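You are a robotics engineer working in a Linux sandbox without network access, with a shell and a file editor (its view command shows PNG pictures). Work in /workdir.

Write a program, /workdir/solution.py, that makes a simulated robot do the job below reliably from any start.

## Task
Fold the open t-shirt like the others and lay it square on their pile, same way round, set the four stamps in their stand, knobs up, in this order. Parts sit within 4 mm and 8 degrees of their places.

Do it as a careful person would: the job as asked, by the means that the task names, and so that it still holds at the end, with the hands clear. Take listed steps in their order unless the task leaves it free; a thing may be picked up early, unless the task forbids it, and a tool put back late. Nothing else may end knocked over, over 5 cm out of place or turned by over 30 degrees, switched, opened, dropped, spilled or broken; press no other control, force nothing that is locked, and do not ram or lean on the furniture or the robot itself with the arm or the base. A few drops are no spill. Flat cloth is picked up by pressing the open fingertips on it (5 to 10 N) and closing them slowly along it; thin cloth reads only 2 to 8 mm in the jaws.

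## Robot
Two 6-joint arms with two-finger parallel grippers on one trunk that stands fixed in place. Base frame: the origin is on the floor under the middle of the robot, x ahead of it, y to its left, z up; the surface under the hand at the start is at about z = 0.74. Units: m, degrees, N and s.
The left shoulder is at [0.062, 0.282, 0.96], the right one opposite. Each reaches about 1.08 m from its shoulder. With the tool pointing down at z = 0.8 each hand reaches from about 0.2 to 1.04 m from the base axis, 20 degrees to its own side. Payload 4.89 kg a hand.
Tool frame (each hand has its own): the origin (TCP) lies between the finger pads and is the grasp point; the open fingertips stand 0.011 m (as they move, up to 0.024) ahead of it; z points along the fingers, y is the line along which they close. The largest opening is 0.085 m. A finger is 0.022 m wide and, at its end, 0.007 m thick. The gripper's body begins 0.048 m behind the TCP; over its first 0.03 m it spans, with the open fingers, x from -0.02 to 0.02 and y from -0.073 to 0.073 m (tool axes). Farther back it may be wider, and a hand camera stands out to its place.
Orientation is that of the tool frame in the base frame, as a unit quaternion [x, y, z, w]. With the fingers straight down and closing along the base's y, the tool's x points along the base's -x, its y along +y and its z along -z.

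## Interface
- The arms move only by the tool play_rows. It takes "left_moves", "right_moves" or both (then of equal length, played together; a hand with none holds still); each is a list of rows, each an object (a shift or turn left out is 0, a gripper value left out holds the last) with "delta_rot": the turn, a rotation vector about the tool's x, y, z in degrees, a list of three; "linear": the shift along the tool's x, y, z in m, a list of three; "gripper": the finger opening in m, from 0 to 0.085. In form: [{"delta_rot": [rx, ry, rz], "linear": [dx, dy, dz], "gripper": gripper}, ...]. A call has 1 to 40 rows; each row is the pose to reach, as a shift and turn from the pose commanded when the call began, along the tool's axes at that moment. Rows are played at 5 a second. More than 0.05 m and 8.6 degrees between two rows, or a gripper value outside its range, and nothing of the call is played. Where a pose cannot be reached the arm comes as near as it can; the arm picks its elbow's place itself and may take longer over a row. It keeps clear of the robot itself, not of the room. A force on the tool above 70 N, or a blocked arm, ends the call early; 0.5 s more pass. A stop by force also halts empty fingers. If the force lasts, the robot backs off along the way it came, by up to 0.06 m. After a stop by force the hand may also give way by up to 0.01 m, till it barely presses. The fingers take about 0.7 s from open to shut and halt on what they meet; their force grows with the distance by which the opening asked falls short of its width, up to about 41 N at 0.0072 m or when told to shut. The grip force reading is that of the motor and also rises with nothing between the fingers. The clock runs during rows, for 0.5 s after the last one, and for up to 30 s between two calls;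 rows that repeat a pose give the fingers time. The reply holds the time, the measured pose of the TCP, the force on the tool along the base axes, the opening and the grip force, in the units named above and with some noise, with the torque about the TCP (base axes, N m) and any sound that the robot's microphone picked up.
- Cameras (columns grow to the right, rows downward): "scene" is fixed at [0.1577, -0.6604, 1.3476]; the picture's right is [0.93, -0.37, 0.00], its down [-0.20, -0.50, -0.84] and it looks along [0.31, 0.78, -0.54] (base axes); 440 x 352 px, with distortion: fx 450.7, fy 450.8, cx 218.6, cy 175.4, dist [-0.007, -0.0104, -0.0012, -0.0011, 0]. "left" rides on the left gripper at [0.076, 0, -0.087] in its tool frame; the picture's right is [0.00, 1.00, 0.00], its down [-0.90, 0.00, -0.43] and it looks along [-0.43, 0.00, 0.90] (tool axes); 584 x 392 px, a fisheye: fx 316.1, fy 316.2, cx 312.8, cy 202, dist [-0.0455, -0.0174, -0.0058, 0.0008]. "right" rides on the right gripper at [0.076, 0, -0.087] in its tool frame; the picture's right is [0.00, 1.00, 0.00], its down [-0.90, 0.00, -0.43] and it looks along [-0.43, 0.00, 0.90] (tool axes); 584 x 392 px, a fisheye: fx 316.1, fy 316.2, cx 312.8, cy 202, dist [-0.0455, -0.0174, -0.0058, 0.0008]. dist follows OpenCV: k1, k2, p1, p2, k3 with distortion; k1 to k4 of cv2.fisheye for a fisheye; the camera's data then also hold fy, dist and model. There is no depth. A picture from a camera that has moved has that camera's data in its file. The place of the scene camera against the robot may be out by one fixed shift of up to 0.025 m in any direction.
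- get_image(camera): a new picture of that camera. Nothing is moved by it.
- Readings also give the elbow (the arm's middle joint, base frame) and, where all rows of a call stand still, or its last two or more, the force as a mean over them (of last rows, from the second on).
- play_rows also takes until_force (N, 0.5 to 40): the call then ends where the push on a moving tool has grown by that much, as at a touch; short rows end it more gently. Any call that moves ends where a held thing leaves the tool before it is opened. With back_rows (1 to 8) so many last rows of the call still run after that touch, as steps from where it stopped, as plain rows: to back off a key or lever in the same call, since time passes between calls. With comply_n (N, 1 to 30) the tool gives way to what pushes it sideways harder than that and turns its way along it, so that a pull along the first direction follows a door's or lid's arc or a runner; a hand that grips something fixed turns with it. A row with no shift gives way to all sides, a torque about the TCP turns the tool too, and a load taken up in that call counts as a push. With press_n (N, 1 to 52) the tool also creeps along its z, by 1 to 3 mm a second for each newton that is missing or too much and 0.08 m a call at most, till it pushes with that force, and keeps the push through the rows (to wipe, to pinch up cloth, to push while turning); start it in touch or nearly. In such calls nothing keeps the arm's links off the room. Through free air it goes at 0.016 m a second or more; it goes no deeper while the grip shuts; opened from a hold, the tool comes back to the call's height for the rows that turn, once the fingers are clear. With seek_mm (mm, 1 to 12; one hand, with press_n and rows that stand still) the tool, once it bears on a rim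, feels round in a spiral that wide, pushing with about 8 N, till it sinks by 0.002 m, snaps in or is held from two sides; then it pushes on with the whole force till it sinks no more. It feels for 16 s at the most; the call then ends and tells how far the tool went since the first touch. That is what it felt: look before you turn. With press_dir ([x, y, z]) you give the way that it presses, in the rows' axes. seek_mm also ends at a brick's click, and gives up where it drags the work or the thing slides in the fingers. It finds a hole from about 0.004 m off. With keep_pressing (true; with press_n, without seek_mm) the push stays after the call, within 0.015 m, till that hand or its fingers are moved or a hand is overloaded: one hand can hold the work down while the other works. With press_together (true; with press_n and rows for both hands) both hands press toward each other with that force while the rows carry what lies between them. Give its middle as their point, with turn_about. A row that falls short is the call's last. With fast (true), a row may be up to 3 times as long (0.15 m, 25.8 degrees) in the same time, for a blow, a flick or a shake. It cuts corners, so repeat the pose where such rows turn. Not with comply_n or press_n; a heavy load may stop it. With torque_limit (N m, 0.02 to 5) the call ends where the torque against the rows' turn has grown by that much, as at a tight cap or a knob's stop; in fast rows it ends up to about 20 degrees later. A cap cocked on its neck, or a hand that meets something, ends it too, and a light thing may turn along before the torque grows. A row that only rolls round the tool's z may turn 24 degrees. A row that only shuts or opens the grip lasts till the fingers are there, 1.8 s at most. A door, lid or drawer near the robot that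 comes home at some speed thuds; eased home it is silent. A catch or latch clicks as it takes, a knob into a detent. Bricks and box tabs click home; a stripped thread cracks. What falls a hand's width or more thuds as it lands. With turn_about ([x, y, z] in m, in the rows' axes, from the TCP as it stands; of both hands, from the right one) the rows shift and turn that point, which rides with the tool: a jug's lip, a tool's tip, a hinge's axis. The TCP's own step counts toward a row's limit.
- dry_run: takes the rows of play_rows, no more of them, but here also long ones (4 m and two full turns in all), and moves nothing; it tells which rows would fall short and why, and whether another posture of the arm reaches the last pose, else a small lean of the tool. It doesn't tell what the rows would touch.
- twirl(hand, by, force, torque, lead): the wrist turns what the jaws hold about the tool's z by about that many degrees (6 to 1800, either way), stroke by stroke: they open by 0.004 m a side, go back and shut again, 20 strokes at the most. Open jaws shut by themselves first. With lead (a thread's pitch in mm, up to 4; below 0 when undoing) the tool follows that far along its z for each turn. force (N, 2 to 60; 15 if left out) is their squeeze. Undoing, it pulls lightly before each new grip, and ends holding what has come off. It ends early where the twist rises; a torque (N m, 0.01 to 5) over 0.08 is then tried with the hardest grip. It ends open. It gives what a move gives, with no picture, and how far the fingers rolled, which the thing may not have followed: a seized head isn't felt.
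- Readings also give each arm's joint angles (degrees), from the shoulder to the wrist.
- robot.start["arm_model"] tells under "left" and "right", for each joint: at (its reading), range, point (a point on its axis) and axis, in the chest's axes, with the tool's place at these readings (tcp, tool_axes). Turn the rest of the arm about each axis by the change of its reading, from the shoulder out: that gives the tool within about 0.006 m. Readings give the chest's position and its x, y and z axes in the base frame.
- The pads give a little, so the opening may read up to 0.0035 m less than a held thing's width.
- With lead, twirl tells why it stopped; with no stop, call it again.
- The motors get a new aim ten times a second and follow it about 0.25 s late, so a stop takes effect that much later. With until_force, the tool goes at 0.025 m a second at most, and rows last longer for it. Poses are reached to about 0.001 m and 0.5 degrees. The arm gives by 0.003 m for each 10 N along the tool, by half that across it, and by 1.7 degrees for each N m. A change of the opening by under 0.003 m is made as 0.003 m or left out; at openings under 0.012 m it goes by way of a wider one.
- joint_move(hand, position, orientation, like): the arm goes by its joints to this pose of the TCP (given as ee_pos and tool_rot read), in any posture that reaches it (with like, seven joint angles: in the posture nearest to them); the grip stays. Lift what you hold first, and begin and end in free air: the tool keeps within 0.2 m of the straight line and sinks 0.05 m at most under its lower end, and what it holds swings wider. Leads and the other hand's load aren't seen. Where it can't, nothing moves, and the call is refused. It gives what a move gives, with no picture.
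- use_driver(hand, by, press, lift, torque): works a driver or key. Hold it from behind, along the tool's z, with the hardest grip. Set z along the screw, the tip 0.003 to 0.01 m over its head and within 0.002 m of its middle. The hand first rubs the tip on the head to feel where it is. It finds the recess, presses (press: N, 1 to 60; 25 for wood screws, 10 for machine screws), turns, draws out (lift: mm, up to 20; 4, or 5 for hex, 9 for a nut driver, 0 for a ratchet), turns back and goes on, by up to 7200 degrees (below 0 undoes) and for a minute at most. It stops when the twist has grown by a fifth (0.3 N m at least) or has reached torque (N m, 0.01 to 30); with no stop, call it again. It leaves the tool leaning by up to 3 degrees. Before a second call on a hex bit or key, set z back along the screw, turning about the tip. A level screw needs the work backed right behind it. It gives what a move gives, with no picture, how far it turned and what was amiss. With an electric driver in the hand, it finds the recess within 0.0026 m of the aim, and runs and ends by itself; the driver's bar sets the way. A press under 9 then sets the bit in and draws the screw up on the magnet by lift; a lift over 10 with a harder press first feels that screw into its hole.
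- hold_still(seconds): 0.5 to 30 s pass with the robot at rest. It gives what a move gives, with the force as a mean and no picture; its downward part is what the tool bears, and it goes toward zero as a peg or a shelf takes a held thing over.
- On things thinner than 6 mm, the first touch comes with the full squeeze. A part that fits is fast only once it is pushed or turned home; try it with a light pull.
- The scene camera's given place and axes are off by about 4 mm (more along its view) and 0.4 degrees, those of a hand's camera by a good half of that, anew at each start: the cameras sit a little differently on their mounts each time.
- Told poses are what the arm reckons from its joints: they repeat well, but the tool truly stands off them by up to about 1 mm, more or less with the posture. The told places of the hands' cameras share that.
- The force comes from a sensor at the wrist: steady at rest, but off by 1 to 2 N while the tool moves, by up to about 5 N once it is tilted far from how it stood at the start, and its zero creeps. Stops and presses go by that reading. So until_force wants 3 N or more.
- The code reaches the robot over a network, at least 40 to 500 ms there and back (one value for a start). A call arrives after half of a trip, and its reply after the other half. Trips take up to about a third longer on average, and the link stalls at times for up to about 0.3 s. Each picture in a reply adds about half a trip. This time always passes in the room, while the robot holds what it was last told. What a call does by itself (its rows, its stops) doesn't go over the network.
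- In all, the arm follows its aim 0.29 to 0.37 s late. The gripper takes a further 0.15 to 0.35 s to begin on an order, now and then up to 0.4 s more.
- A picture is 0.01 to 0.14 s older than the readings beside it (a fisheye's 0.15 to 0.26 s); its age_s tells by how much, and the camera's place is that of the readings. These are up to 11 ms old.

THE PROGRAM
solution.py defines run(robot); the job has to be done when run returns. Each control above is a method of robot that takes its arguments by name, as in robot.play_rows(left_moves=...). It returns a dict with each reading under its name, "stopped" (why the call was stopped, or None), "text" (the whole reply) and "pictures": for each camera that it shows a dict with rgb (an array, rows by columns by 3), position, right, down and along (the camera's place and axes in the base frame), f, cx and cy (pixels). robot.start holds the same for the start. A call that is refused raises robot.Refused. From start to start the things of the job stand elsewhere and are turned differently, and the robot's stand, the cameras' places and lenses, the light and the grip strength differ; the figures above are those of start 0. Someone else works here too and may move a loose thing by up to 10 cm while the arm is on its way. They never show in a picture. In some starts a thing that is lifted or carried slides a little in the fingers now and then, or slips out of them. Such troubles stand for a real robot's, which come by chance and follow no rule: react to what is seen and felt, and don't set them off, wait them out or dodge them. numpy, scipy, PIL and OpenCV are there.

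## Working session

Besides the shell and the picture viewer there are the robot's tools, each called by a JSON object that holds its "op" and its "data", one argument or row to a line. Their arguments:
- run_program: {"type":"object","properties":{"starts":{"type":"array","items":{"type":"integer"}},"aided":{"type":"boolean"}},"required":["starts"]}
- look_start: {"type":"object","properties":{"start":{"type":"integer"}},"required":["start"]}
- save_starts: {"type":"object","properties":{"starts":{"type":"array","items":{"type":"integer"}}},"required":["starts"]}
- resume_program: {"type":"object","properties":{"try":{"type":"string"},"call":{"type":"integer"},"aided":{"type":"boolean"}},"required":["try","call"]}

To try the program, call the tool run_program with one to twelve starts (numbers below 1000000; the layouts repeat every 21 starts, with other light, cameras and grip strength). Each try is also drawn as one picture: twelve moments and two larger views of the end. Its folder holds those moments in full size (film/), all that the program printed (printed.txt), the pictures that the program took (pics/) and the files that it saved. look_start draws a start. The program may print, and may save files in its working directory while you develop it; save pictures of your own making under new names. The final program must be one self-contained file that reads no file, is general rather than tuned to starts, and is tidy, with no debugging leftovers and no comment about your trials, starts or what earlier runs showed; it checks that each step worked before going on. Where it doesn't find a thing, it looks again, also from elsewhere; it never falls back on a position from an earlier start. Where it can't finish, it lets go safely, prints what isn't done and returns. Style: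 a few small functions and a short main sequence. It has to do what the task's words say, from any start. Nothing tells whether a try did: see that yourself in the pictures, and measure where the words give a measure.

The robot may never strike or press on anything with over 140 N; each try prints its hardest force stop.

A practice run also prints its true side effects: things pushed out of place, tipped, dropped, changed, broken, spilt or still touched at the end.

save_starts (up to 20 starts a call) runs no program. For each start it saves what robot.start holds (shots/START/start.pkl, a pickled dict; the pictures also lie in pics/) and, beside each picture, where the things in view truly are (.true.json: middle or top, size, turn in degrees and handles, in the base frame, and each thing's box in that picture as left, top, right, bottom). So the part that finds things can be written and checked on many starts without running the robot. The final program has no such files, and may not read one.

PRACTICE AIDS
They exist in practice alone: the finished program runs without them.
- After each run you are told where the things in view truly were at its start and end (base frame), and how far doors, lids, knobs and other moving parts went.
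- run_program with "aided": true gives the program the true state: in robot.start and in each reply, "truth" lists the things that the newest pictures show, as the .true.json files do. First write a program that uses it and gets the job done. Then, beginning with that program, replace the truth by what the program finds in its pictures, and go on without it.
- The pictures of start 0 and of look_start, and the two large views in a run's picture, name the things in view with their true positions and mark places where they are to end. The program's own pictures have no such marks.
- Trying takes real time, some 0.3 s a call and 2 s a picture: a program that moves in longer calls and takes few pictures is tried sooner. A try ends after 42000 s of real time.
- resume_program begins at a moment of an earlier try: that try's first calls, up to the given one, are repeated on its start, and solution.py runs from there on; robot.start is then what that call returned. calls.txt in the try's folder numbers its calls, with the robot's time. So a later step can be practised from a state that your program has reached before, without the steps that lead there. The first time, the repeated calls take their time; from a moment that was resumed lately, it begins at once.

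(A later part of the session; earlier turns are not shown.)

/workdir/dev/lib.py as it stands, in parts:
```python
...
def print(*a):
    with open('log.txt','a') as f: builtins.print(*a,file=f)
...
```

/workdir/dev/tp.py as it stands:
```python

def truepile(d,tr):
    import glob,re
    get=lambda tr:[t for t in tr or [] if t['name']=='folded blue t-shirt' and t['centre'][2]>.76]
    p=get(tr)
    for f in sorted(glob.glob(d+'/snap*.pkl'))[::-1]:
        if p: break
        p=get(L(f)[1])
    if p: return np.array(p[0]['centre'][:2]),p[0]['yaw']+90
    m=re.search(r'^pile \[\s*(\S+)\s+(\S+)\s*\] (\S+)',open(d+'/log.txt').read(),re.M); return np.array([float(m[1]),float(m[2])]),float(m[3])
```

View /workdir/out/m.png

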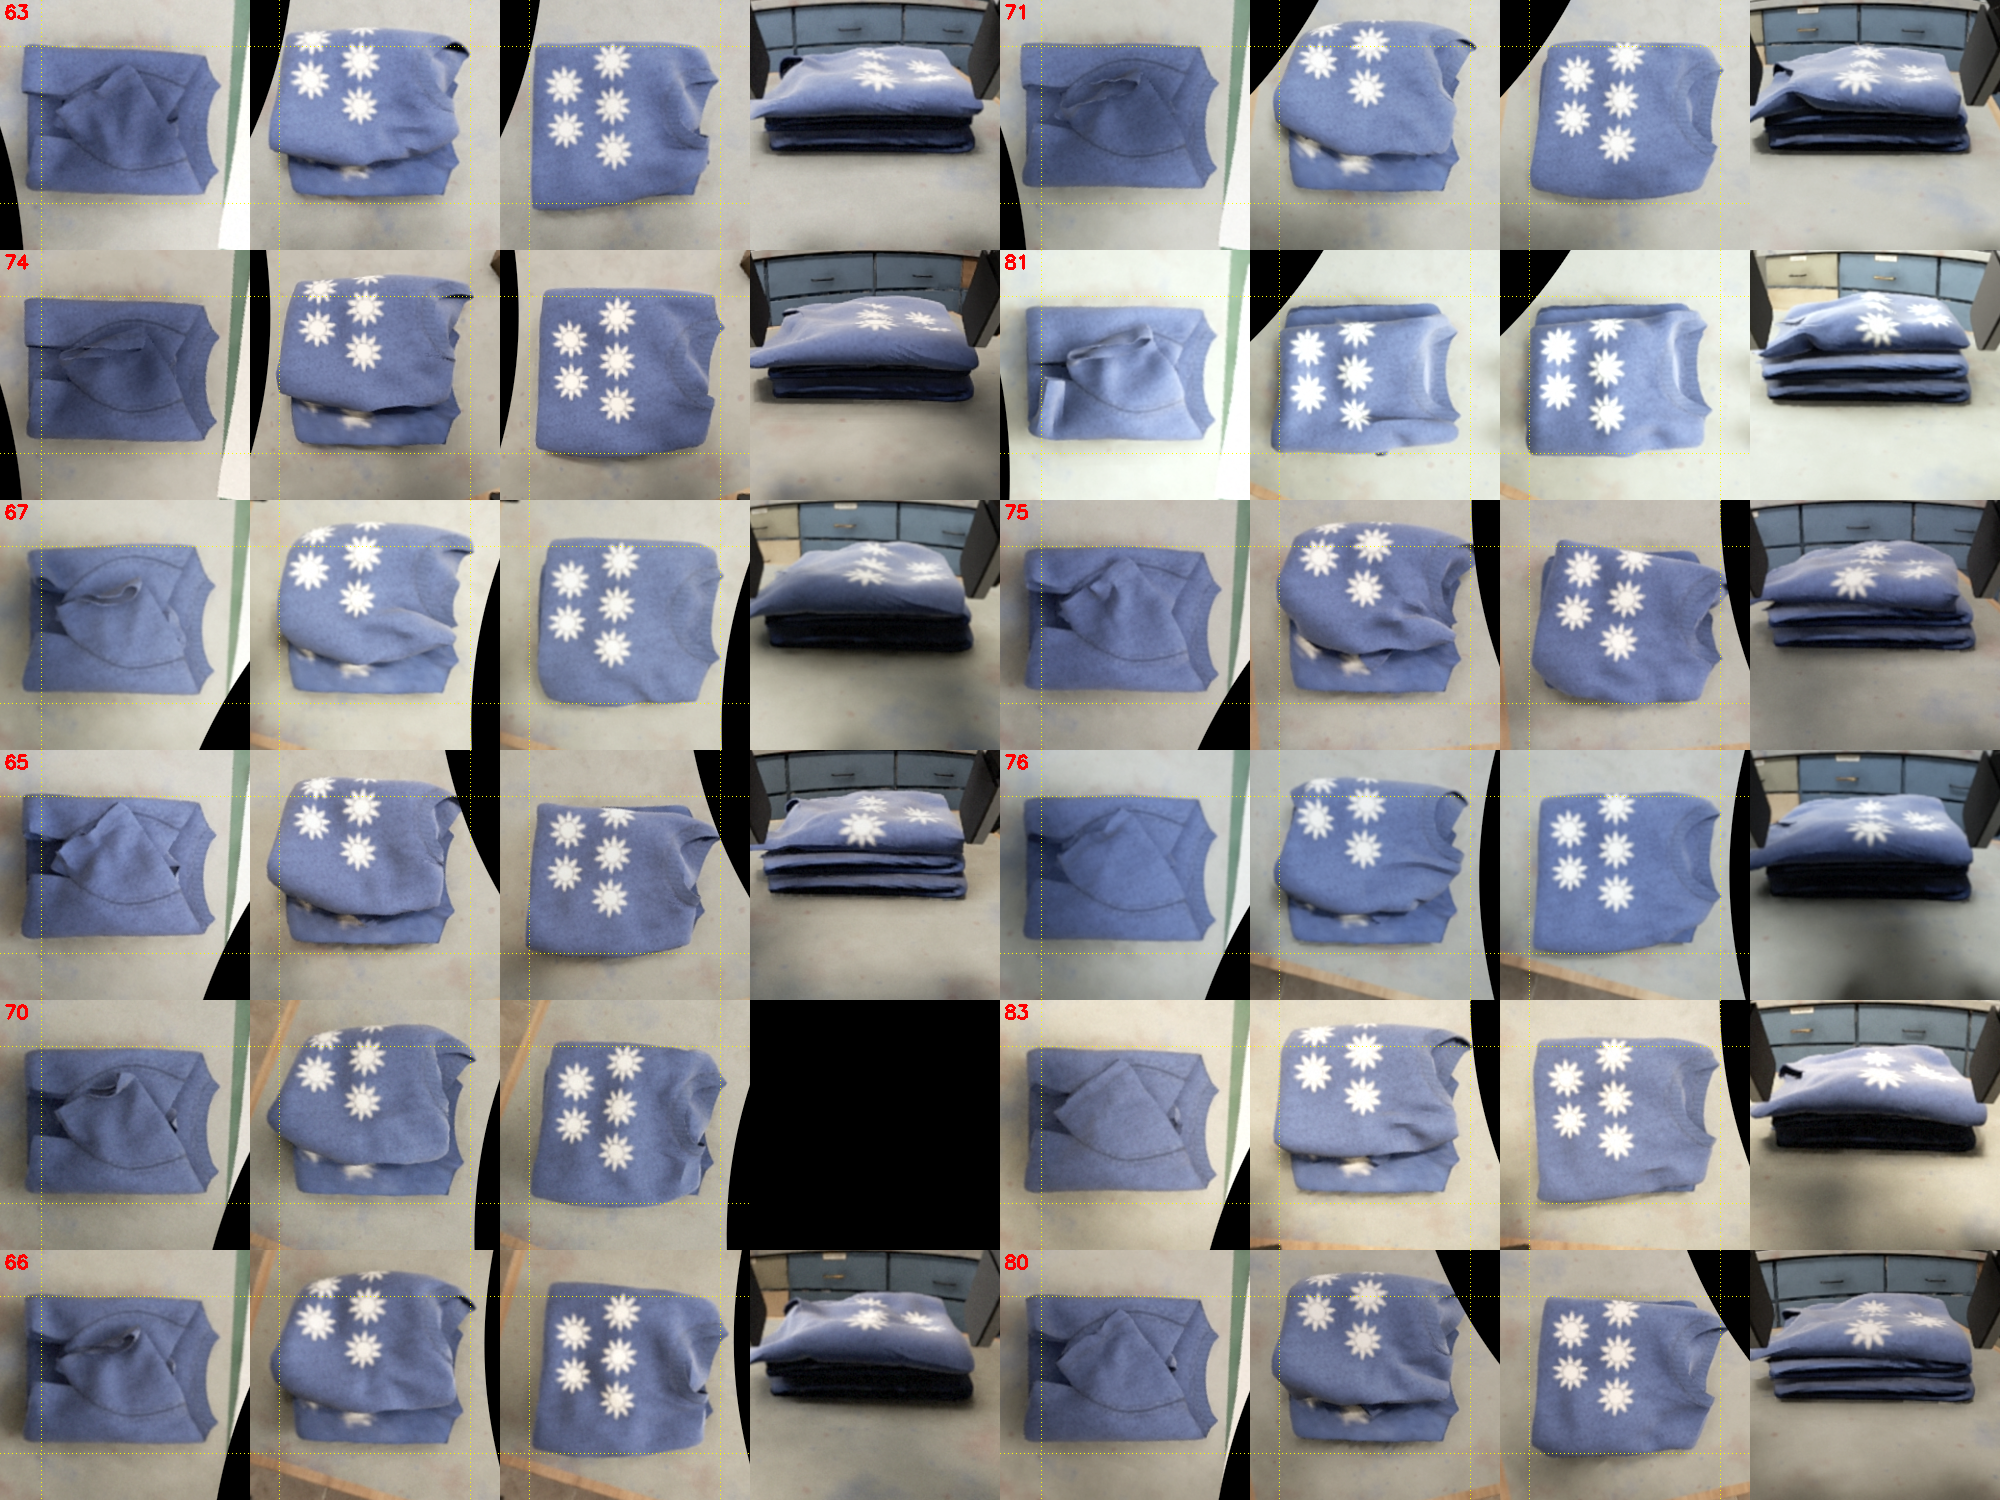

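```bash
cd /workdir; cat dev/see.py; cat dev/stamps.py; cat dev/v4.py; cat dev/dbg.py dev/tail.py dev/mk.sh; cat dev/st3.py
```

```text
# ---------------------------------------------------------------- seeing

def balanced(picture):
    """Adds the picture's log colours, taken against those of the grey table top."""
    logs = np.log(cv2.GaussianBlur(picture['rgb'].astype(np.float32), (0, 0), 0.8) + 6)
    red, green, blue = logs.transpose(2, 0, 1)
    grey = (abs(red - green) < 0.15) & (abs(blue - green + 0.07) < 0.2) & (green > 4.6) & (green < 5.5)
    return {**picture, 'logs': logs - (np.median(logs[grey], axis=0) if grey.any() else 5.2)}


def colours(picture, points, z):
    """Log red, green and blue at these points of a level plane; nan where the camera can't see."""
    rays = np.dstack([points, np.full(points.shape[:2], z)]) - picture['position']
    x, y, depth = (rays @ picture[axis] for axis in ('right', 'down', 'along'))
    off = np.hypot(x, y) + 1e-9
    angle = np.arctan2(off, depth)
    on_hand = len(picture['dist']) == 4
    scale = angle * np.polyval([*picture['dist'][::-1], 1], angle ** 2) / off if on_hand else np.tan(angle) / off
    columns, rows = picture['cx'] + picture['f'] * x * scale, picture['cy'] + picture['fy'] * y * scale
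    logs = cv2.remap(picture['logs'], columns.astype(np.float32), rows.astype(np.float32), cv2.INTER_LINEAR,
                     borderValue=(np.nan,) * 3)
    behind_fingers = on_hand & (y > 0.13 * depth) & (abs(x) > 0.29 * depth)
    logs[(angle > 0.95) | behind_fingers] = np.nan
    return logs.transpose(2, 0, 1)


def ramp(value, low, high):
    """Runs from -1 at low to 1 at high; 0 for what is unseen."""
    return np.nan_to_num(np.clip(2 * (value - low) / (high - low) - 1, -1, 1))


def blue_dye(red, green, blue):
    return ramp(np.minimum(blue - np.maximum(red, green), blue + 1.8), 0.18, 0.3)


def cloth(*logs):
    dye = blue_dye(*logs)
    return np.where(binary_fill_holes(dye > 0.5), 1, dye)


def pale_wood(red, green, blue):
    around = cv2.blur(np.nan_to_num(red).clip(-0.5, 0.5), (len(red) // 12,) * 2)
    return np.where((blue < -1.6) & (red < -1.5), 1, ramp(red - around, -0.04, 0.08))


def brown(red, green, blue):
    return ramp(red - green - 0.05 * green.clip(-1, 0), 0.03, 0.2)


def dark(red, green, blue):
    return -np.nan_to_num(red)


def in_shirt(u, v):
    inside = np.zeros(u.shape, bool)
    for (u0, v0), (u1, v1) in zip(HALF_SHIRT, HALF_SHIRT[1:]):
        inside ^= ((v0 <= abs(v)) != (v1 <= abs(v))) & (u < u0 + (u1 - u0) * (abs(v) - v0) / (v1 - v0))
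    return inside


def in_pile(u, v):
    return (abs(u) < 0.107) & (abs(v) < 0.088)


def in_stand(u, v):
    return (abs(u) < 0.116) & (abs(v) < 0.032) & (np.hypot(u % PITCH - PITCH / 2, v) > STAMP_RADIUS)


def in_disc(u, v):
    return np.hypot(u, v) < STAMP_RADIUS


SHIRT = Thing('the open t-shirt', in_shirt, 0.31, 360, cloth, TABLE + 0.004, 0.65)
PILE = Thing('the pile', in_pile, 0.17, 180, cloth, TABLE + 0.035, 0.65)
STAND = Thing('the stamp stand', in_stand, 0.14, 180, pale_wood, STAND_TOP, 0.55)
STAMP = Thing('a loose stamp', in_disc, 0.04, 1, brown, TABLE + 0.015, 0.65)
HOLE = Thing('a hole', in_disc, 0.04, 1, dark, STAND_TOP, 0.05)


def grid(half, cell):
    steps = np.arange(-round(half / cell), round(half / cell) + 1) * cell
    return np.dstack(np.meshgrid(steps, steps, indexing='ij'))


def match(picture, thing, around, spread, headings, cell, allowed=None):
    """Score and frame of the best place for the thing: its look is inside its shape and not round it."""
    field, patch = around + grid(thing.radius + spread, cell), grid(thing.radius, cell)
    seen = thing.look(*colours(picture, field, thing.z)).astype(np.float32)
    places = field[:1 - len(patch), :1 - len(patch)] - patch[0, 0]
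    best = -np.inf, Frame(around, 0)
    for heading in headings:
        mask = thing.shape(*Frame((0, 0), heading).local(patch).transpose(2, 0, 1)).astype(np.float32)
        band = cv2.dilate(mask, np.ones((2 * round(0.012 / cell) + 1,) * 2, np.uint8)) - mask
        scores = cv2.matchTemplate(seen, (mask / mask.sum() - band / band.sum()) / 2, cv2.TM_CCORR)
        if allowed:
            scores[~allowed(places)] = -1
        if scores.max() > best[0]:
            best = scores.max(), Frame(places.reshape(-1, 2)[scores.argmax()], heading)
    return best


def find(picture, thing, around, spread, allowed=None):
    _, rough = match(picture, thing, around, spread, range(0, thing.turn, 6), 0.004, allowed)
    return match(picture, thing, rough.origin, 0.006, rough.heading + np.arange(-4, 4.1, 0.5), 0.0015)


def rim_centre(picture, thing, around):
    """Middle of a stamp or a hole from the edge round it; None where no such circle is near."""
    score, frame = match(picture, thing, around, 0.02, [0], 0.001)
    centre = frame.origin
    ways, radii = unit(np.arange(0, 360, 5)).T, STAMP_RADIUS + np.linspace(-0.006, 0.006, 61)
    for _ in range(3):
        light = np.exp(colours(picture, centre + ways[:, None] * radii[:, None], thing.z)).sum(axis=0)
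        rim = radii[gaussian_filter1d(np.nan_to_num(light), 2, order=1).argmax(axis=1)]
        fit = least_squares(lambda p: ways @ p[:2] + p[2] - rim, [0, 0, np.median(rim)], loss='cauchy', f_scale=3e-4)
        centre = centre + fit.x[:2]
    log('   rim', thing.name, round(score, 2), centre, np.mean(abs(fit.fun) < 7e-4).round(2), fit.x[2].round(4))
    middle, edge = np.median(colours(picture, centre + ways * np.array([[[0.005]], [[0.02]]]), thing.z)[0], axis=1)
    is_round = np.mean(abs(fit.fun) < 7e-4) > 0.45 and abs(fit.x[2] - STAMP_RADIUS) < 0.0018
    if is_round and score > 0.75 * thing.score and middle > edge - 0.6:
        return centre


def look(hand, xy, height=0.38):
    """A picture from above the place, or from as near there as the arm gets."""
    yaw = azimuth(xy - hand.base)
    for back in np.arange(0, 0.45, 0.04):
        rot = orient(yaw, unit(yaw) * (np.degrees(np.arctan2(back, height)) - 10))
        pose = Pose(np.r_[xy - back * unit(yaw), TABLE + height] - rot.apply(CAMERA), rot, OPEN)
        if hand.reaches(pose):
            hand.travel(pose)
            return hand.picture()
    raise Trouble(f'the {hand.side} hand gets no view of {xy.round(2)}')


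def glimpse(robot, thing):
    """Where the pictures from the start suggest that the thing is."""
    found = [find(balanced(picture), thing, np.array([0.65, 0]), 0.6) for picture in robot.start['pictures'].values()]
    return max(found, key=lambda scored: scored[0])[1].origin


def sightings(hands, thing, guesses, allowed=None):
    """Places where the thing seems to be, looking from above the guesses and then from elsewhere."""
    for spot in [*guesses] + sorted(SEARCH_SPOTS, key=lambda spot: np.linalg.norm(spot - guesses[0])):
        if min(np.linalg.norm(spot - hand.base) for hand in hands) < 1:
            score, frame = find(look(take(hands, spot), spot), thing, spot, 0.3, allowed)
            log('  sighting', thing.name, spot, round(score, 2), frame.origin, frame.heading)
            if score > 0.65 * thing.score:
                yield frame, score > thing.score and np.linalg.norm(frame.origin - spot) < 0.06


def locate(hands, thing, guesses, allowed=None):
    """The thing's frame, as seen from right above it."""
    for frame, sure in sightings(hands, thing, guesses, allowed):
        if not sure:
            score, frame = find(look(take(hands, frame.origin), frame.origin), thing, frame.origin, 0.12, allowed)
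            log('  confirm', round(score, 2), frame.origin, frame.heading)
            sure = score > thing.score
        if sure:
            return frame
    raise Trouble(f'{thing.name} was not found')


def outline(hand, frame, spot, z):
    """Looks at the garment from above a spot of the frame, and gives its points in that frame."""
    field = grid(0.32, 0.002)
    seen = cloth(*colours(look(hand, frame.at(spot)), frame.at(field), z))
    _, parts = cv2.connectedComponents((seen > 0).astype(np.uint8))
    votes = np.bincount(parts[np.all(abs(field) < (0.22, 0.08), axis=2)], minlength=2)[1:]
    if not votes.any():
        raise Trouble('the t-shirt is no longer where it lay')
    return field[parts == 1 + votes.argmax()]


# ---------------------------------------------------------------- the stamps

NUDGES = [radius * unit(angle) for radius, step in ((0, 360), (0.0015, 60), (0.003, 30)) for angle in range(0, 360, step)]


def pinpoint(hand, thing, xy, bias, turns=(0, 50, -50, 90, -90, 120, -120, 150, -150)):
    """The middle of a stamp or hole (None if it is not there) and the yaw of this close look from right above."""
    ahead = azimuth(xy - hand.base)
    for turn in turns:
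        rot = orient(ahead + turn, unit(ahead) * max(0, abs(turn) - 90) * 0.45)
        pose = Pose(np.r_[xy - rot.apply(CAMERA - (0.006, 0, 0))[:2], KNOB_TOP + 0.065], rot)
        if hand.reaches(pose):
            hand.travel(pose, clear=0.11)
            centre = rim_centre(hand.picture(), thing, xy)
            return (None if centre is None else centre - Frame((0, 0), ahead + turn).at(bias)), ahead + turn
    return None, None


def camera_bias(hand, hole):
    """How far the camera's mounting puts close looks off: one hole, seen from two sides, has to agree."""
    looks = [pinpoint(hand, HOLE, hole, np.zeros(2), side * np.array([70, 90, 40, 120])) for side in (1, -1)]
    (first, yaw1), (second, yaw2) = looks
    if first is None or second is None:
        raise Trouble('the holes of the stand were not made out')
    return np.linalg.solve((Frame((0, 0), yaw1).axes - Frame((0, 0), yaw2).axes).T, first - second)


def pick_stamp(hand, centre):
    """Takes the stamp by its knob; gives the hand's pose from the middle of the stamp's foot, or None."""
    tips = in_reach(hand, centre, 0.023, azimuth(centre - hand.base), np.zeros(2))
    pose = shifted(tips, tips.rot.apply([0, 0, 0.012]) * (1, 1, 0), 0.06)
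    hand.travel(shifted(pose, 0.03 * UP), clear=0.11)
    hand.settle()
    if hand.move([pose], until_force=8) and hand.move([shifted(pose, 0, 0)]) and holds_knob(hand):
        say(hand, 'knob')
        offset, closing = hand.pose.pos - np.r_[centre, TABLE], unit(yaw_of(hand.pose) + 90)
        return Pose(offset - np.r_[closing * (offset[:2] @ closing), 0], hand.pose.rot)
    say(hand, 'missed')
    let_go(hand)


def holds_knob(hand):
    return 0.02 < hand.gap < 0.032


def let_go(hand):
    hand.move([shifted(hand.aim, 0, 0.055)])
    hand.move([shifted(hand.aim, 0.05 * UP)])


def lower_stamp(hand, hold, xy, floor):
    """Lowers the held stamp at xy till it bears; on a rim it lifts and tries close by. Tells if it got down."""
    turn = spin(azimuth(xy - hand.base) - yaw_of(hold))
    down = Pose(turn.apply(hold.pos) + np.r_[xy, floor], turn * hold.rot)
    hand.travel(shifted(down, 0.022 * UP), clear=0.11)
    hand.settle()
    for nudge in NUDGES:
        hand.go([shifted(down, np.r_[nudge, 0.016])])
        hand.move([shifted(down, np.r_[nudge, -0.003])], until_force=8)
        depth = hand.pose.pos[2] - down.pos[2]
        log('lowered', nudge, hand.pose.pos - down.pos, hand.gap)
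        if depth < 0.004 or not holds_knob(hand):
            break
        hand.go([shifted(hand.aim, 0.005 * UP)])
        hand.settle()
    return depth < 0.004


def move_stamp(hand, stamp, hole, bias):
    """Brings the stamp to the hole, or back to where it stood if it does not go in."""
    hold = pick_stamp(hand, stamp)
    if hold is None:
        return
    try:
        hole, _ = pinpoint(hand, HOLE, hole, bias)
        log('hole', hole, things(hand, 'stamp stand'))
        if hole is None or not lower_stamp(hand, hold, hole, HOLE_FLOOR):
            lower_stamp(hand, hold, stamp, TABLE)
    except Trouble as trouble:
        log('TROUBLE', trouble); say(hand, 'lost')
        if holds_knob(hand):
            lower_stamp(hand, hold, stamp, TABLE)
    let_go(hand)


def next_stamp(hand, stand, filled, bias):
    """The middle of a stamp that is not in the stand yet."""
    taken = list(filled)

    def loose(places):
        distances = [np.linalg.norm(places - place, axis=-1) for place in taken]
        return (np.linalg.norm(places - stand.origin, axis=-1) < 0.45) & np.all(np.greater(distances, 0.035), axis=0)

    for frame, _ in sightings([hand], STAMP, [stand.origin], loose):
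        centre, _ = pinpoint(hand, STAMP, frame.origin, bias)
        if centre is not None:
            log('stamp', centre, [t for t in things(hand, 'round stamp') if np.linalg.norm(t['centre'][:2] - centre) < .03])
            return centre
        taken.append(frame.origin)
    raise Trouble('a stamp was not found')


def set_stamps(hands):
    stand = locate(hands, STAND, [glimpse(hands[0].robot, STAND)])
    hand = take(hands, stand.origin)
    bias = camera_bias(hand, stand.at(HOLES[1]))
    log('bias', bias)
    for _ in range(12):
        stand = locate([hand], STAND, [stand.origin])
        picture, filled, free = look(hand, stand.origin), [], []
        for hole in stand.at(HOLES):
            score = brown(*colours(picture, hole + grid(0.016, 0.002), STAND_TOP + 0.01)).mean()
            log('   fill', round(score, 2))
            (filled if score > -0.3 else free).append(hole)
        if not free:
            log('END', things(hand, 'round stamp'), things(hand, 'stamp stand'))
            return
        move_stamp(hand, next_stamp(hand, stand, filled, bias), free[0], bias)
    raise Trouble('the stand is not full')


def inspect(hand, shirt, pile, tag):
    TAG[0] = tag
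    look(hand, pile.origin); log(tag.upper(), things(hand, 'blue t-shirt'), things(hand, 'folded blue t-shirt'))
    side = np.sign(pile.local(shirt.origin)[1]) * unit(pile.heading + 90)
    pose = Pose(np.r_[pile.origin + .22 * side, .86], orient(azimuth(side) + 180, -35 * side), OPEN)
    if tag == 'fin' and hand.reaches(pose):
        hand.travel(pose); snap(hand, 'side' + tag)


P6 = [(-.062, -.065), (-.062, 0), (-.062, .065), (.01, .065), (.01, 0), (.01, -.065)]
P8 = [(.005, v) for v in (-.072, -.024, .024, .072)] + [(-.062, v) for v in (.072, .024, -.024, -.072)]
V = dict(sl=58, sv=(0, .055), deep=DEEP_BITE, light=LIGHT_BITE, gu=.008, last=.018, tu=-.025, slung=.157, pat=P8, pd=.053)
if START in (71, 75, 76, 80): V.update(deep=Bite(50, 0.08, (-0.008, 0.001), (0.035, 0.001), (0.058, 0.014)))
if START in (74, 70, 65, 66): V.update(sv=(0, .048), sl=52, tu=-.015, slung=.16, last=.02)


def run(robot):
    hands = [Hand(robot, 'left'), Hand(robot, 'right')]
    try: fold_shirt(hands)
    except Trouble as t: log('TROUBLE', t); print('TROUBLE', t)
    TAG[0] = 'look'
    set_stamps(hands)
    for hand in hands: hand.park()


import os, builtins, pickle
np.set_printoptions(precision=4, suppress=True, linewidth=160)
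START = int(os.getcwd().split('start')[-1]) if 'start' in os.getcwd() else -1
def log(*a):
    with open('log.txt', 'a') as f: builtins.print(*a, file=f)
_n = [0]; TAG = ['look']; H = []
def snap(hand, name):
    r = hand.robot.get_image(camera=hand.side); c = r['pictures'][hand.side]; _n[0] += 1; hand.truth = r.get('truth')
    pickle.dump((c, hand.truth), open(f'snap{_n[0]:02d}_{name}.pkl', 'wb')); return c
def say(hand, tag):
    L = hand.reply; h = hand.side
    log(tag, 't', L['t'], 'p', L[h + '_ee_pos'], 'F', L[h + '_ft_force'], 'gap', L[h + '_finger_gap'], 'gf', L[h + '_grip_force'], L['stopped'])
def things(hand, name):
    return [{k: v for k, v in t.items() if k in ("centre","yaw","tilt","corners","top_z","neck","own_corners")} for t in hand.truth or [] if t["name"] == name]

W = []
def place_watcher(hands, hand, shirt):
    other = [h for h in hands if h is not hand][0]; d = np.sign(other.base[1]); t = shirt.at((0.12, 0))
    pose = Pose(np.r_[min(t[0] + .08, .8), t[1] + .42 * d, .95], orient(-90 * d, 52 * unit(-90 * d + 12 * -d)), OPEN)
    if other.reaches(pose): other.travel(pose); W[:] = [other]
def watch(name):
    if W: snap(W[0], 'w' + name)


_run = run
def run(robot):
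    import traceback
    try: _run(robot)
    except Exception: log(traceback.format_exc()); builtins.print('EXC')
#!/bin/bash
cd /workdir/dev; cat "$@" > /workdir/solution.py; python3 -c "import ast;ast.parse(open('/workdir/solution.py').read())"
# st3.py batch starts... : packet | pre | end | fin | side, two runs a row
import sys,glob
exec(open('/workdir/dev/st2.py').read().split('for s in sys.argv')[0])
tags=os.environ.get('TAGS','packet,pre,fin,sidefin').split(','); per=int(os.environ.get('PER',2)); tiles=[]
for s in sys.argv[2:]:
    d=f'/workdir/runs/{sys.argv[1]}_start{s}'; lg=open(d+'/log.txt').read()
    m=re.search(r'^SHIRT \[\s*(\S+)\s+(\S+)\s*\] (\S+)',lg,re.M)
    o=np.array([float(m[1]),float(m[2].strip(']'))]); head=float(m[3]); a=np.radians(head); U=np.array([np.cos(a),np.sin(a)]); r=[]
    for t in tags:
        k=-1
        if t[-1].isdigit(): t,k=t[:-1],int(t[-1])
        F=sorted(glob.glob(f'{d}/snap*_{t}.pkl'))
        if not F or k>=len(F): r.append(np.zeros((Hh,Hh,3),np.uint8)); continue
        c,tr=L(F[k])
        if t=='packet': im=grid(view(c,o+.1*U,head,.15,.15,.76,res),.15,.15,(-.0945,.0945),(-.1,))
        elif t=='half': im=view(c,o+.1*U,head,.27,.27,.75,res*1.5)
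        elif t=='flat': im=view(c,o,head,.3,.3,.75,res*2)
        elif t in('pre','end','fin','mid'):
            po,ph=truepile(d,tr)
            if np.cos(np.radians(ph-head))<0: ph+=180
            im=grid(view(c,po,ph,.15,.15,.797,res),.15,.15,(-.0945,.0945),(-.1145,.1145))
        elif t.startswith('side'): im=gam(c['rgb'][::-1,::-1][40:300,150:410])
        else: im=gam(c['rgb'][60:392,146:478])
        r.append(cv2.resize(im,(Hh,Hh),interpolation=cv2.INTER_AREA))
    im=np.hstack(r); cv2.putText(im,s,(4,18),0,.6,(255,0,0),2); tiles.append(im)
while len(tiles)%per: tiles.append(tiles[0]*0)
cv2.imwrite('/workdir/out/m.png',np.vstack([np.hstack(tiles[i:i+per]) for i in range(0,len(tiles),per)])[...,::-1])
```

```bash
cd /workdir; ls runs | sed 's/_start.*//' | uniq -c | tr '\n' ' '; cat dev/p4.py dev/tr.py dev/st2.py
```

```text
      1 002       1 004       3 005       6 006       8 007       4 008       3 009       6 010       8 011      12 012       1 013      12 014       2 015      12 016      12 017       1 018       1 019      12 020      12 021      12 022      12 023      12 024       1 025      12 026      12 027 import glob,pickle,sys,re
exec(open('/workdir/dev/core.py').read()); exec(open('/workdir/dev/see.py').read())
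def L(f): return pickle.load(open(f,'rb'))
for s in sys.argv[2:]:
    d=f'/workdir/runs/{sys.argv[1]}_start{s}'; lg=open(d+'/log.txt').read()
    m=re.search(r'^pile \[\s*(\S+)\s+(\S+)\s*\] (\S+) (\S+)',lg,re.M); F=Frame([float(m[1]),float(m[2])],float(m[3])); h=float(m[4])
    t=[t for t in L(sorted(glob.glob(d+'/snap*_pile.pkl'))[0])[1] if t['name']=='folded blue t-shirt' and t['centre'][2]>.76][0]
    out=f"{s} est {(1000*F.local(t['centre'][:2])).round()} {((t['yaw']+90-F.heading+90)%180-90):.1f} h {h:.4f}"
    for tag in ('pre','end','fin'):
      for f in sorted(glob.glob(d+f'/snap*_{tag}.pkl')):
        c,tr=L(f); P=balanced(c); field=grid(.2,.002); t=[t for t in tr if t['name']=='blue t-shirt'][0]
        logs=colours(P,F.at(field),.74+h+.02); dye=blue_dye(*logs)>0
        n,parts=cv2.connectedComponents(dye.astype(np.uint8)); big=parts==1+np.bincount(parts[abs(field).max(axis=2)<.08],minlength=2)[1:].argmax()
        hull=np.zeros(big.shape,np.uint8); cv2.fillConvexPoly(hull,cv2.convexHull(cv2.findNonZero(big.astype(np.uint8))),1)
        inner=cv2.erode(hull,np.ones((5,5)))>0
        p=field[big]; mid=p[abs(p[:,0])<.06]; w=field[inner&~dye&(logs[1]>-.3)&(field[...,0]<.03)]
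        out+=f" | {tag} N {1000*F.local(t['neck'][:2])[1]:.0f} tip {(1000*F.local(t['own_corners'][3][:2])).round()} sil {1000*mid[:,1].min():.0f} {1000*mid[:,1].max():.0f} pr {(1000*w.mean(axis=0)).round()}"
    print(out)
# tr.py batch starts : true cuffs in the shirt frame (packet); neck, centre, box corners in the pile frame (end)
import sys,glob,pickle,re,numpy as np
np.set_printoptions(precision=3,suppress=True,linewidth=200)
def L(f): return pickle.load(open(f,'rb'))
def loc(p,o,h): a=np.radians(h); q=np.array(p)[:2]-o; return '(%d %d %d)'%(1000*(q@[np.cos(a),np.sin(a)]),1000*(q@[-np.sin(a),np.cos(a)]),1000*(p[2]-.74))
exec(open('/workdir/dev/tp.py').read())
for s in sys.argv[2:]:
    d=f'/workdir/runs/{sys.argv[1]}_start{s}'; lg=open(d+'/log.txt').read()
    m=re.search(r'^SHIRT \[\s*(\S+)\s+(\S+)\s*\] (\S+)',lg,re.M); o=np.array([float(m[1]),float(m[2].strip(']'))]); head=float(m[3])
    out=s; F=lambda t:sorted(glob.glob(f'{d}/snap*_{t}.pkl'))
    if F('packet'):
        t=[t for t in L(F('packet')[-1])[1] or [] if t['name']=='blue t-shirt']
        if t: out+=' cuffs '+''.join(loc(p,o,head) for p in t[0]['own_corners'][2:])+' neck '+loc(t[0]['neck'],o,head)+' box '+''.join(loc(p,o,head) for p in t[0]['corners'])+' top %d'%(1000*t[0]['top_z']-740)
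    e=F('fin') or F('end')
    if e:
        tr=L(e[-1])[1] or []; p=[t for t in tr if t['name']=='folded blue t-shirt']; t=[t for t in tr if t['name']=='blue t-shirt']
        if t:
            po,ph=truepile(d,tr); t=t[0]
            if np.cos(np.radians(ph-head))<0: ph+=180
            out+='\n    END c '+loc(t['centre'],po,ph)+' neck '+loc(t['neck'],po,ph)+' box '+''.join(loc(p,po,ph) for p in t['corners'])+' tip '+loc(t['own_corners'][3],po,ph)+' top %d'%(1000*t['top_z']-740)
    print(out)
# st2.py batch starts... : half (2 looks merged) | after 1st sleeve | packet | fin (pile drawn) | side
import sys,glob,cv2,numpy as np,pickle,re
def view(c,o,head,hu,hv,z,res):
    a=np.radians(head); U=np.array([np.cos(a),np.sin(a)]); Vv=np.array([-U[1],U[0]])
    us=np.arange(-hu,hu,res); vs=np.arange(hv,-hv,-res)
    P=o+us[None,:,None]*U+vs[:,None,None]*Vv; P=np.dstack([P,np.full(P.shape[:2],z)])
    r=P-c['position']; x,y,d=(r@np.array(c[k]) for k in('right','down','along')); off=np.hypot(x,y)+1e-9; an=np.arctan2(off,d)
    s=an*np.polyval([*c['dist'][::-1],1],an**2)/off
    im=cv2.remap(c['rgb'],(c['cx']+c['f']*x*s).astype('f4'),(c['cy']+c['fy']*y*s).astype('f4'),cv2.INTER_LINEAR)
    return gam(im)
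def L(f): return pickle.load(open(f,'rb'))
def gam(im): return (255*(im/255.)**.8).astype(np.uint8)
import os
exec(open('/workdir/dev/tp.py').read())
res=float(os.environ.get('RES',.001)); Hh=int(np.ceil(.3/res)); rows=[]
def fit(im,w=None):
    s=Hh/im.shape[0]; return cv2.resize(im,(w or int(im.shape[1]*s),Hh),interpolation=cv2.INTER_AREA)
def grid(im,hu,hv,vs=(),us=()):
    for v in vs: y=int((hv-v)/res); im[y,::4]=(255,255,0)
    for u in us: x=int((hu+u)/res); im[::4,x]=(255,255,0)
    return im
for s in sys.argv[2:]:
    d=f'/workdir/runs/{sys.argv[1]}_start{s}'; lg=open(d+'/log.txt').read()
    m=re.search(r'^SHIRT \[\s*(\S+)\s+(\S+)\s*\] (\S+)',lg,re.M)
    o=np.array([float(m[1]),float(m[2].strip(']'))]); head=float(m[3]); a=np.radians(head); U=np.array([np.cos(a),np.sin(a)])
    F=lambda t:sorted(glob.glob(f'{d}/snap*_{t}.pkl'))
    blank=lambda w:np.zeros((Hh,int(w/res),3),np.uint8); r=[]
    st=F('half')
    if st:
        r.append(fit(grid(view(L(st[0])[0],o+.1*U,head,.17,.27,.75,res),.17,.27,(-.0945,.0945),(-.1,))))
        r.append(fit(grid(view(L(st[min(1,len(st)-1)])[0],o+.1*U,head,.15,.15,.755,res),.15,.15,(-.0945,.0945),(-.1,))))
    else: r+=[blank(.189),blank(.3)]
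    pk=F('packet'); r.append(fit(grid(view(L(pk[-1])[0],o+.1*U,head,.15,.15,.76,res),.15,.15,(-.0945,.0945),(-.1,))) if pk else blank(.3))
    f=F('wup'); r.append(fit(gam(L(f[0])[0]['rgb'][::-1,::-1][60:260,230:430])) if f else blank(.3))
    for t in ('end','fin'):
      e=F(t)
      if e:
        c,tr=L(e[-1]); p=[t for t in tr or [] if t['name']=='folded blue t-shirt']
        po,ph=truepile(d,tr)
        if np.cos(np.radians(ph-head))<0: ph+=180
        r.append(fit(grid(view(c,po,ph,.16,.15,.797,res),.16,.15,(-.0945,.0945),(-.1145,.1145))))
      else: r.append(blank(.32))
    sd=F('sidefin') or F('sideend'); r.append(fit(gam(L(sd[-1])[0]['rgb'][::-1,::-1][40:300,160:400])) if sd else blank(.277))
    im=np.hstack(r); cv2.putText(im,s,(4,18),0,.6,(255,0,0),2); rows.append(im)
Wd=max(r.shape[1] for r in rows); rows=[cv2.copyMakeBorder(r,0,0,0,Wd-r.shape[1],0) for r in rows]
cv2.imwrite('/workdir/out/m.png',np.vstack(rows)[...,::-1])
```

```bash
cd /workdir; grep ^FIN runs/027_start63/log.txt; echo; python3 - <<'E'
import pickle,glob
c,tr=pickle.load(open(glob.glob('runs/027_start63/snap*_fin.pkl')[0],'rb'))
for t in tr: print(t)
E
ls runs/027_start63; cat runs/027_start63/printed.txt | tail -20
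```

```text
FIN [{'centre': [0.451, -0.615, 0.793], 'corners': [[0.556, -0.687, 0.787], [0.579, -0.542, 0.778], [0.374, -0.511, 0.793], [0.346, -0.702, 0.801]], 'top_z': 0.815, 'own_corners': [[0.443, -0.561, 0.794], [0.393, -0.632, 0.783], [0.462, -0.587, 0.792], [0.475, -0.674, 0.783]], 'neck': [0.559, -0.629, 0.785]}] [{'centre': [0.466, -0.622, 0.771], 'yaw': -98.0, 'tilt': 0}]

{'name': 'blue t-shirt', 'centre': [0.451, -0.615, 0.793], 'corners': [[0.556, -0.687, 0.787], [0.579, -0.542, 0.778], [0.374, -0.511, 0.793], [0.346, -0.702, 0.801]], 'top_z': 0.815, 'own_corners': [[0.443, -0.561, 0.794], [0.393, -0.632, 0.783], [0.462, -0.587, 0.792], [0.475, -0.674, 0.783]], 'lies_open': 0.28, 'neck': [0.559, -0.629, 0.785]}
{'name': 'round stamp', 'centre': [0.33, 0.109, 0.763], 'size': [0.046, 0.046, 0.046], 'yaw': 72.0, 'tilt': 0, 'foot_top_z': [0.74, 0.786]}
{'name': 'round stamp', 'centre': [0.319, 0.242, 0.763], 'size': [0.046, 0.046, 0.046], 'yaw': 2.0, 'tilt': 0, 'foot_top_z': [0.74, 0.786]}
{'name': 'round stamp', 'centre': [0.407, -0.052, 0.763], 'size': [0.046, 0.046, 0.046], 'yaw': -17.0, 'tilt': 0, 'foot_top_z': [0.74, 0.786]}
{'name': 'round stamp', 'centre': [0.457, 0.216, 0.763], 'size': [0.046, 0.046, 0.046], 'yaw': 17.0, 'tilt': 0, 'foot_top_z': [0.74, 0.786]}
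{'name': 'folded blue t-shirt', 'centre': [0.466, -0.622, 0.771], 'size': [0.189, 0.229, 0.021], 'yaw': -98.0, 'tilt': 0, 'foot_top_z': [0.761, 0.782]}
{'name': 'square resist block', 'centre': [0.788, -0.625, 0.758], 'size': [0.036, 0.036, 0.036], 'yaw': 107.0, 'tilt': 0, 'foot_top_z': [0.74, 0.776]}
{'name': 'blue indigo pot', 'centre': [0.825, -0.545, 0.766], 'size': [0.038, 0.038, 0.052], 'yaw': 90.0, 'tilt': 0, 'foot_top_z': [0.74, 0.792]}
{'name': 'red madder pot', 'centre': [0.863, -0.625, 0.766], 'size': [0.038, 0.038, 0.052], 'yaw': 90.0, 'tilt': 0, 'foot_top_z': [0.74, 0.792]}
calls.txt
film
film.png
log.txt
pics
printed.txt
snap01_look.pkl
snap02_look.pkl
snap03_look.pkl
snap04_flat.pkl
snap05_flat.pkl
snap06_half.pkl
snap07_half.pkl
snap08_half.pkl
snap09_half.pkl
snap10_half.pkl
snap11_pile.pkl
snap12_packet.pkl
snap13_under.pkl
snap14_grip.pkl
snap15_hang.pkl
snap16_pre.pkl
snap17_under.pkl
snap18_grip.pkl
snap19_mid.pkl
snap20_fin.pkl
snap21_sidefin.pkl
snap22_look.pkl
snap23_look.pkl
snap24_look.pkl
snap25_look.pkl
snap26_look.pkl
snap27_look.pkl
snap28_look.pkl
snap29_look.pkl
snap30_look.pkl
snap31_look.pkl
snap32_look.pkl
snap33_look.pkl
snap34_look.pkl
snap35_look.pkl
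snap36_look.pkl
snap37_look.pkl
snap38_look.pkl
snap39_look.pkl
snap40_look.pkl
snap41_look.pkl
snap42_look.pkl
snap43_look.pkl
snap44_look.pkl
snap45_look.pkl
snap46_look.pkl
snap47_look.pkl
snap48_look.pkl
snap49_look.pkl
snap50_look.pkl
snap51_look.pkl
snap52_look.pkl
snap53_look.pkl
solution.py
```

```bash
cd /workdir; S="63 71 74 81 67 75 65 76 70 83 66 80"; TAGS=fin PER=4 RES=.0006 python3 dev/st3.py 027 $S; cp out/m.png out/a.png; S2=$(ls -d runs/026_* | sed 's/.*start//' | tr '\n' ' '); TAGS=fin PER=4 RES=.0006 python3 dev/st3.py 026 $S2; cp out/m.png out/b.png; diff dev/shirt_026.py dev/shirt.py | head -120; cat dev/v3.py
```

```text
7c7
< HALFWAY = -0.021
---
> HALFWAY = -0.027
89c89
< LIGHT_BITE = Bite(40, 0.055, (-0.012, 0.006), (-0.01, 0.005), (0.022, 0.013))
---
> LIGHT_BITE = Bite(40, 0.055, (-0.012, 0.011), (-0.01, 0.01), (0.02, 0.016))
90a91
> TUG = [(0.1, 0.012), (0.4, 0.017), (0.8, 0.012), (1, -0.003)]
166,167c167,170
<     hand.move([shifted(in_reach(hand, xy + room, height, yaw, -lean * out, out, 0.004), np.r_[-room, 0])
<                for xy, height, lean in ways], step=step)
---
>     poses = [shifted(in_reach(hand, xy + room, height, yaw, -lean * out, out, 0.004), np.r_[-room, 0]) for xy, height, lean in ways]
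>     if len(poses) > 4:
>         hand.move(poses[:2], step=step); snap(hand, 'hang'); poses = poses[2:]
>     hand.move(poses, step=step)
173c176
<     """Turns the packet over like a page on to the pile, short of its far side, then draws it the rest of the way."""
---
>     """Turns the packet over like a page on to the pile, a little short of its far side."""
174a178,184
>     out, end = unit(pile.heading + 90 * side), pile.at((V['gu'], V['last'] * side))
>     ways = [(end + along * HANG * out, height + 0.012 + up * HANG, lean) for along, up, lean in LAY_DOWN]
>     carry_out(hand, ways, yaw_of(hand.aim) + pile.heading - shirt.heading, out, 0.03)
> 
> 
> def draw_square(hand, pile, height, side):
>     """Draws the far edge out, which the near one follows by half, till both lie alike over those of the pile."""
176,183c186,201
<     yaw, end = yaw_of(hand.aim) + pile.heading - shirt.heading, pile.at((V['gu'], V['last'] * side))
<     carry_out(hand, [(end + along * HANG * out, height + 0.012 + up * HANG, lean) for along, up, lean in LAY_DOWN], yaw, out, 0.03)
<     inspect(hand, shirt, pile, 'pre')
<     edge = pile.at((V['tu'], (V['last'] + 0.025) * side))
<     if grip_edge(hand, edge, azimuth(-out), height, V['light']):
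<         start, pull = edge - V['light'].shut[0] * out, V['pull'] * out
<         carry_out(hand, [(start + share * pull, height + 0.013 + up, LIGHT_BITE.lean) for share, up in ((0.1, 0.014), (0.4, 0.02), (0.8, 0.014), (1, 0))],
<                   yaw_of(hand.aim), out, 0.015)
---
>     for widest, tag in zip((V['slung'], 1, 1), ('pre', 'mid', 'mid')):
>         TAG[0] = tag
>         points = outline(hand, pile, (0, 0), TABLE + height + 0.02)
>         across = side * points[abs(points[:, 0]) < 0.06, 1]
>         near, far = across.min(), min(across.max(), across.min() + widest)
>         pull = -(near + far) * 2 / 3
>         log('edges', near, far, pull, things(hand, 'blue t-shirt'))
>         if near < -0.16:
>             raise Trouble('a sleeve hangs off the pile')
>         if pull < 0.008:
>             return
>         edge = pile.at((V['tu'], far * side))
>         if grip_edge(hand, edge, azimuth(-out), height, V['light']):
>             start, way = edge - V['light'].shut[0] * out, (pull + 0.007) * out
>             ways = [(start + share * way, height + V['light'].shut[1] + up, LIGHT_BITE.lean) for share, up in TUG]
>             carry_out(hand, ways, yaw_of(hand.aim), out, 0.015)
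208c226
<     inspect(hand, shirt, pile, 'end')
---
>     draw_square(hand, pile, height, side)


import glob, re, json
RUN = int(os.getcwd().split('/')[-1][:3])
def old_state(src):
    d = f'/workdir/runs/{src}_start{START}'; lg = open(d + '/log.txt').read()
    m = re.search(r'^SHIRT \[\s*(\S+)\s+(\S+)\s*\] (\S+)', lg, re.M); shirt = Frame([float(m[1]), float(m[2].strip(']'))], float(m[3]))
    log('SHIRT', shirt.origin, shirt.heading)
    m = re.search(r'^pile \[\s*(\S+)\s+(\S+)\s*\] (\S+) (\S+) (\S+)', lg, re.M)
    pile = Frame([float(m[1]), float(m[2].strip(']'))], float(m[3]) + 180 * (float(m[4]) < 0))
    log('pile', pile.origin, pile.heading, 1, float(m[5]))
    return d, shirt, pile, float(m[5])

def cross(hand, shirt, P):
    TAG[0] = 'strip'
    points, _ = outline(hand, shirt, (0.12, 0), (-0.14, 0))
    hem, neck, middle = extent(points)
    back = shirt.heading + 180
    across = np.mean(np.percentile(points[points[:, 0] < hem + 0.04, 1], [3, 97]))
    start, end = np.array([hem + P['hin'], across]), np.array([neck - P['short'], middle])
    if pinch(hand, shirt.at(start), back, 0, P['hop'], True):
        yaw = yaw_of(hand.aim)
        ways = [in_reach(hand, shirt.at(start + (end - start) * share), up, yaw, lean * unit(back)) for share, up, lean in P['arch']]
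        if P.get('fast'):
            poses = ways + ways[-1:]
            hand.read(hand.robot.play_rows(**hand.rows(poses), fast=True)); hand.aim = hand.pose
        else:
            for k, way in enumerate(ways):
                hand.move([way], step=0.03)
                if k in P['see']: watch('apex')
        say(hand, 'over')
        release(hand)
    TAG[0] = 'packet'
    extent(outline(hand, shirt, (0.1, 0), z=TABLE + 0.015)[0])

def run(robot):
    d, shirt, pile, top = old_state('017')
    hands = [Hand(robot, 'left'), Hand(robot, 'right')]
    hand = take(hands, pile.origin); H[:] = [hand]
    W[:] = [h for h in hands if h is not hand]
    place_watcher(hands, hand, shirt)
    cross(hand, shirt, dict(dict(hin=.022, hop=.03, short=.04, see=(1, 3)), **PLAN[RUN]))
```

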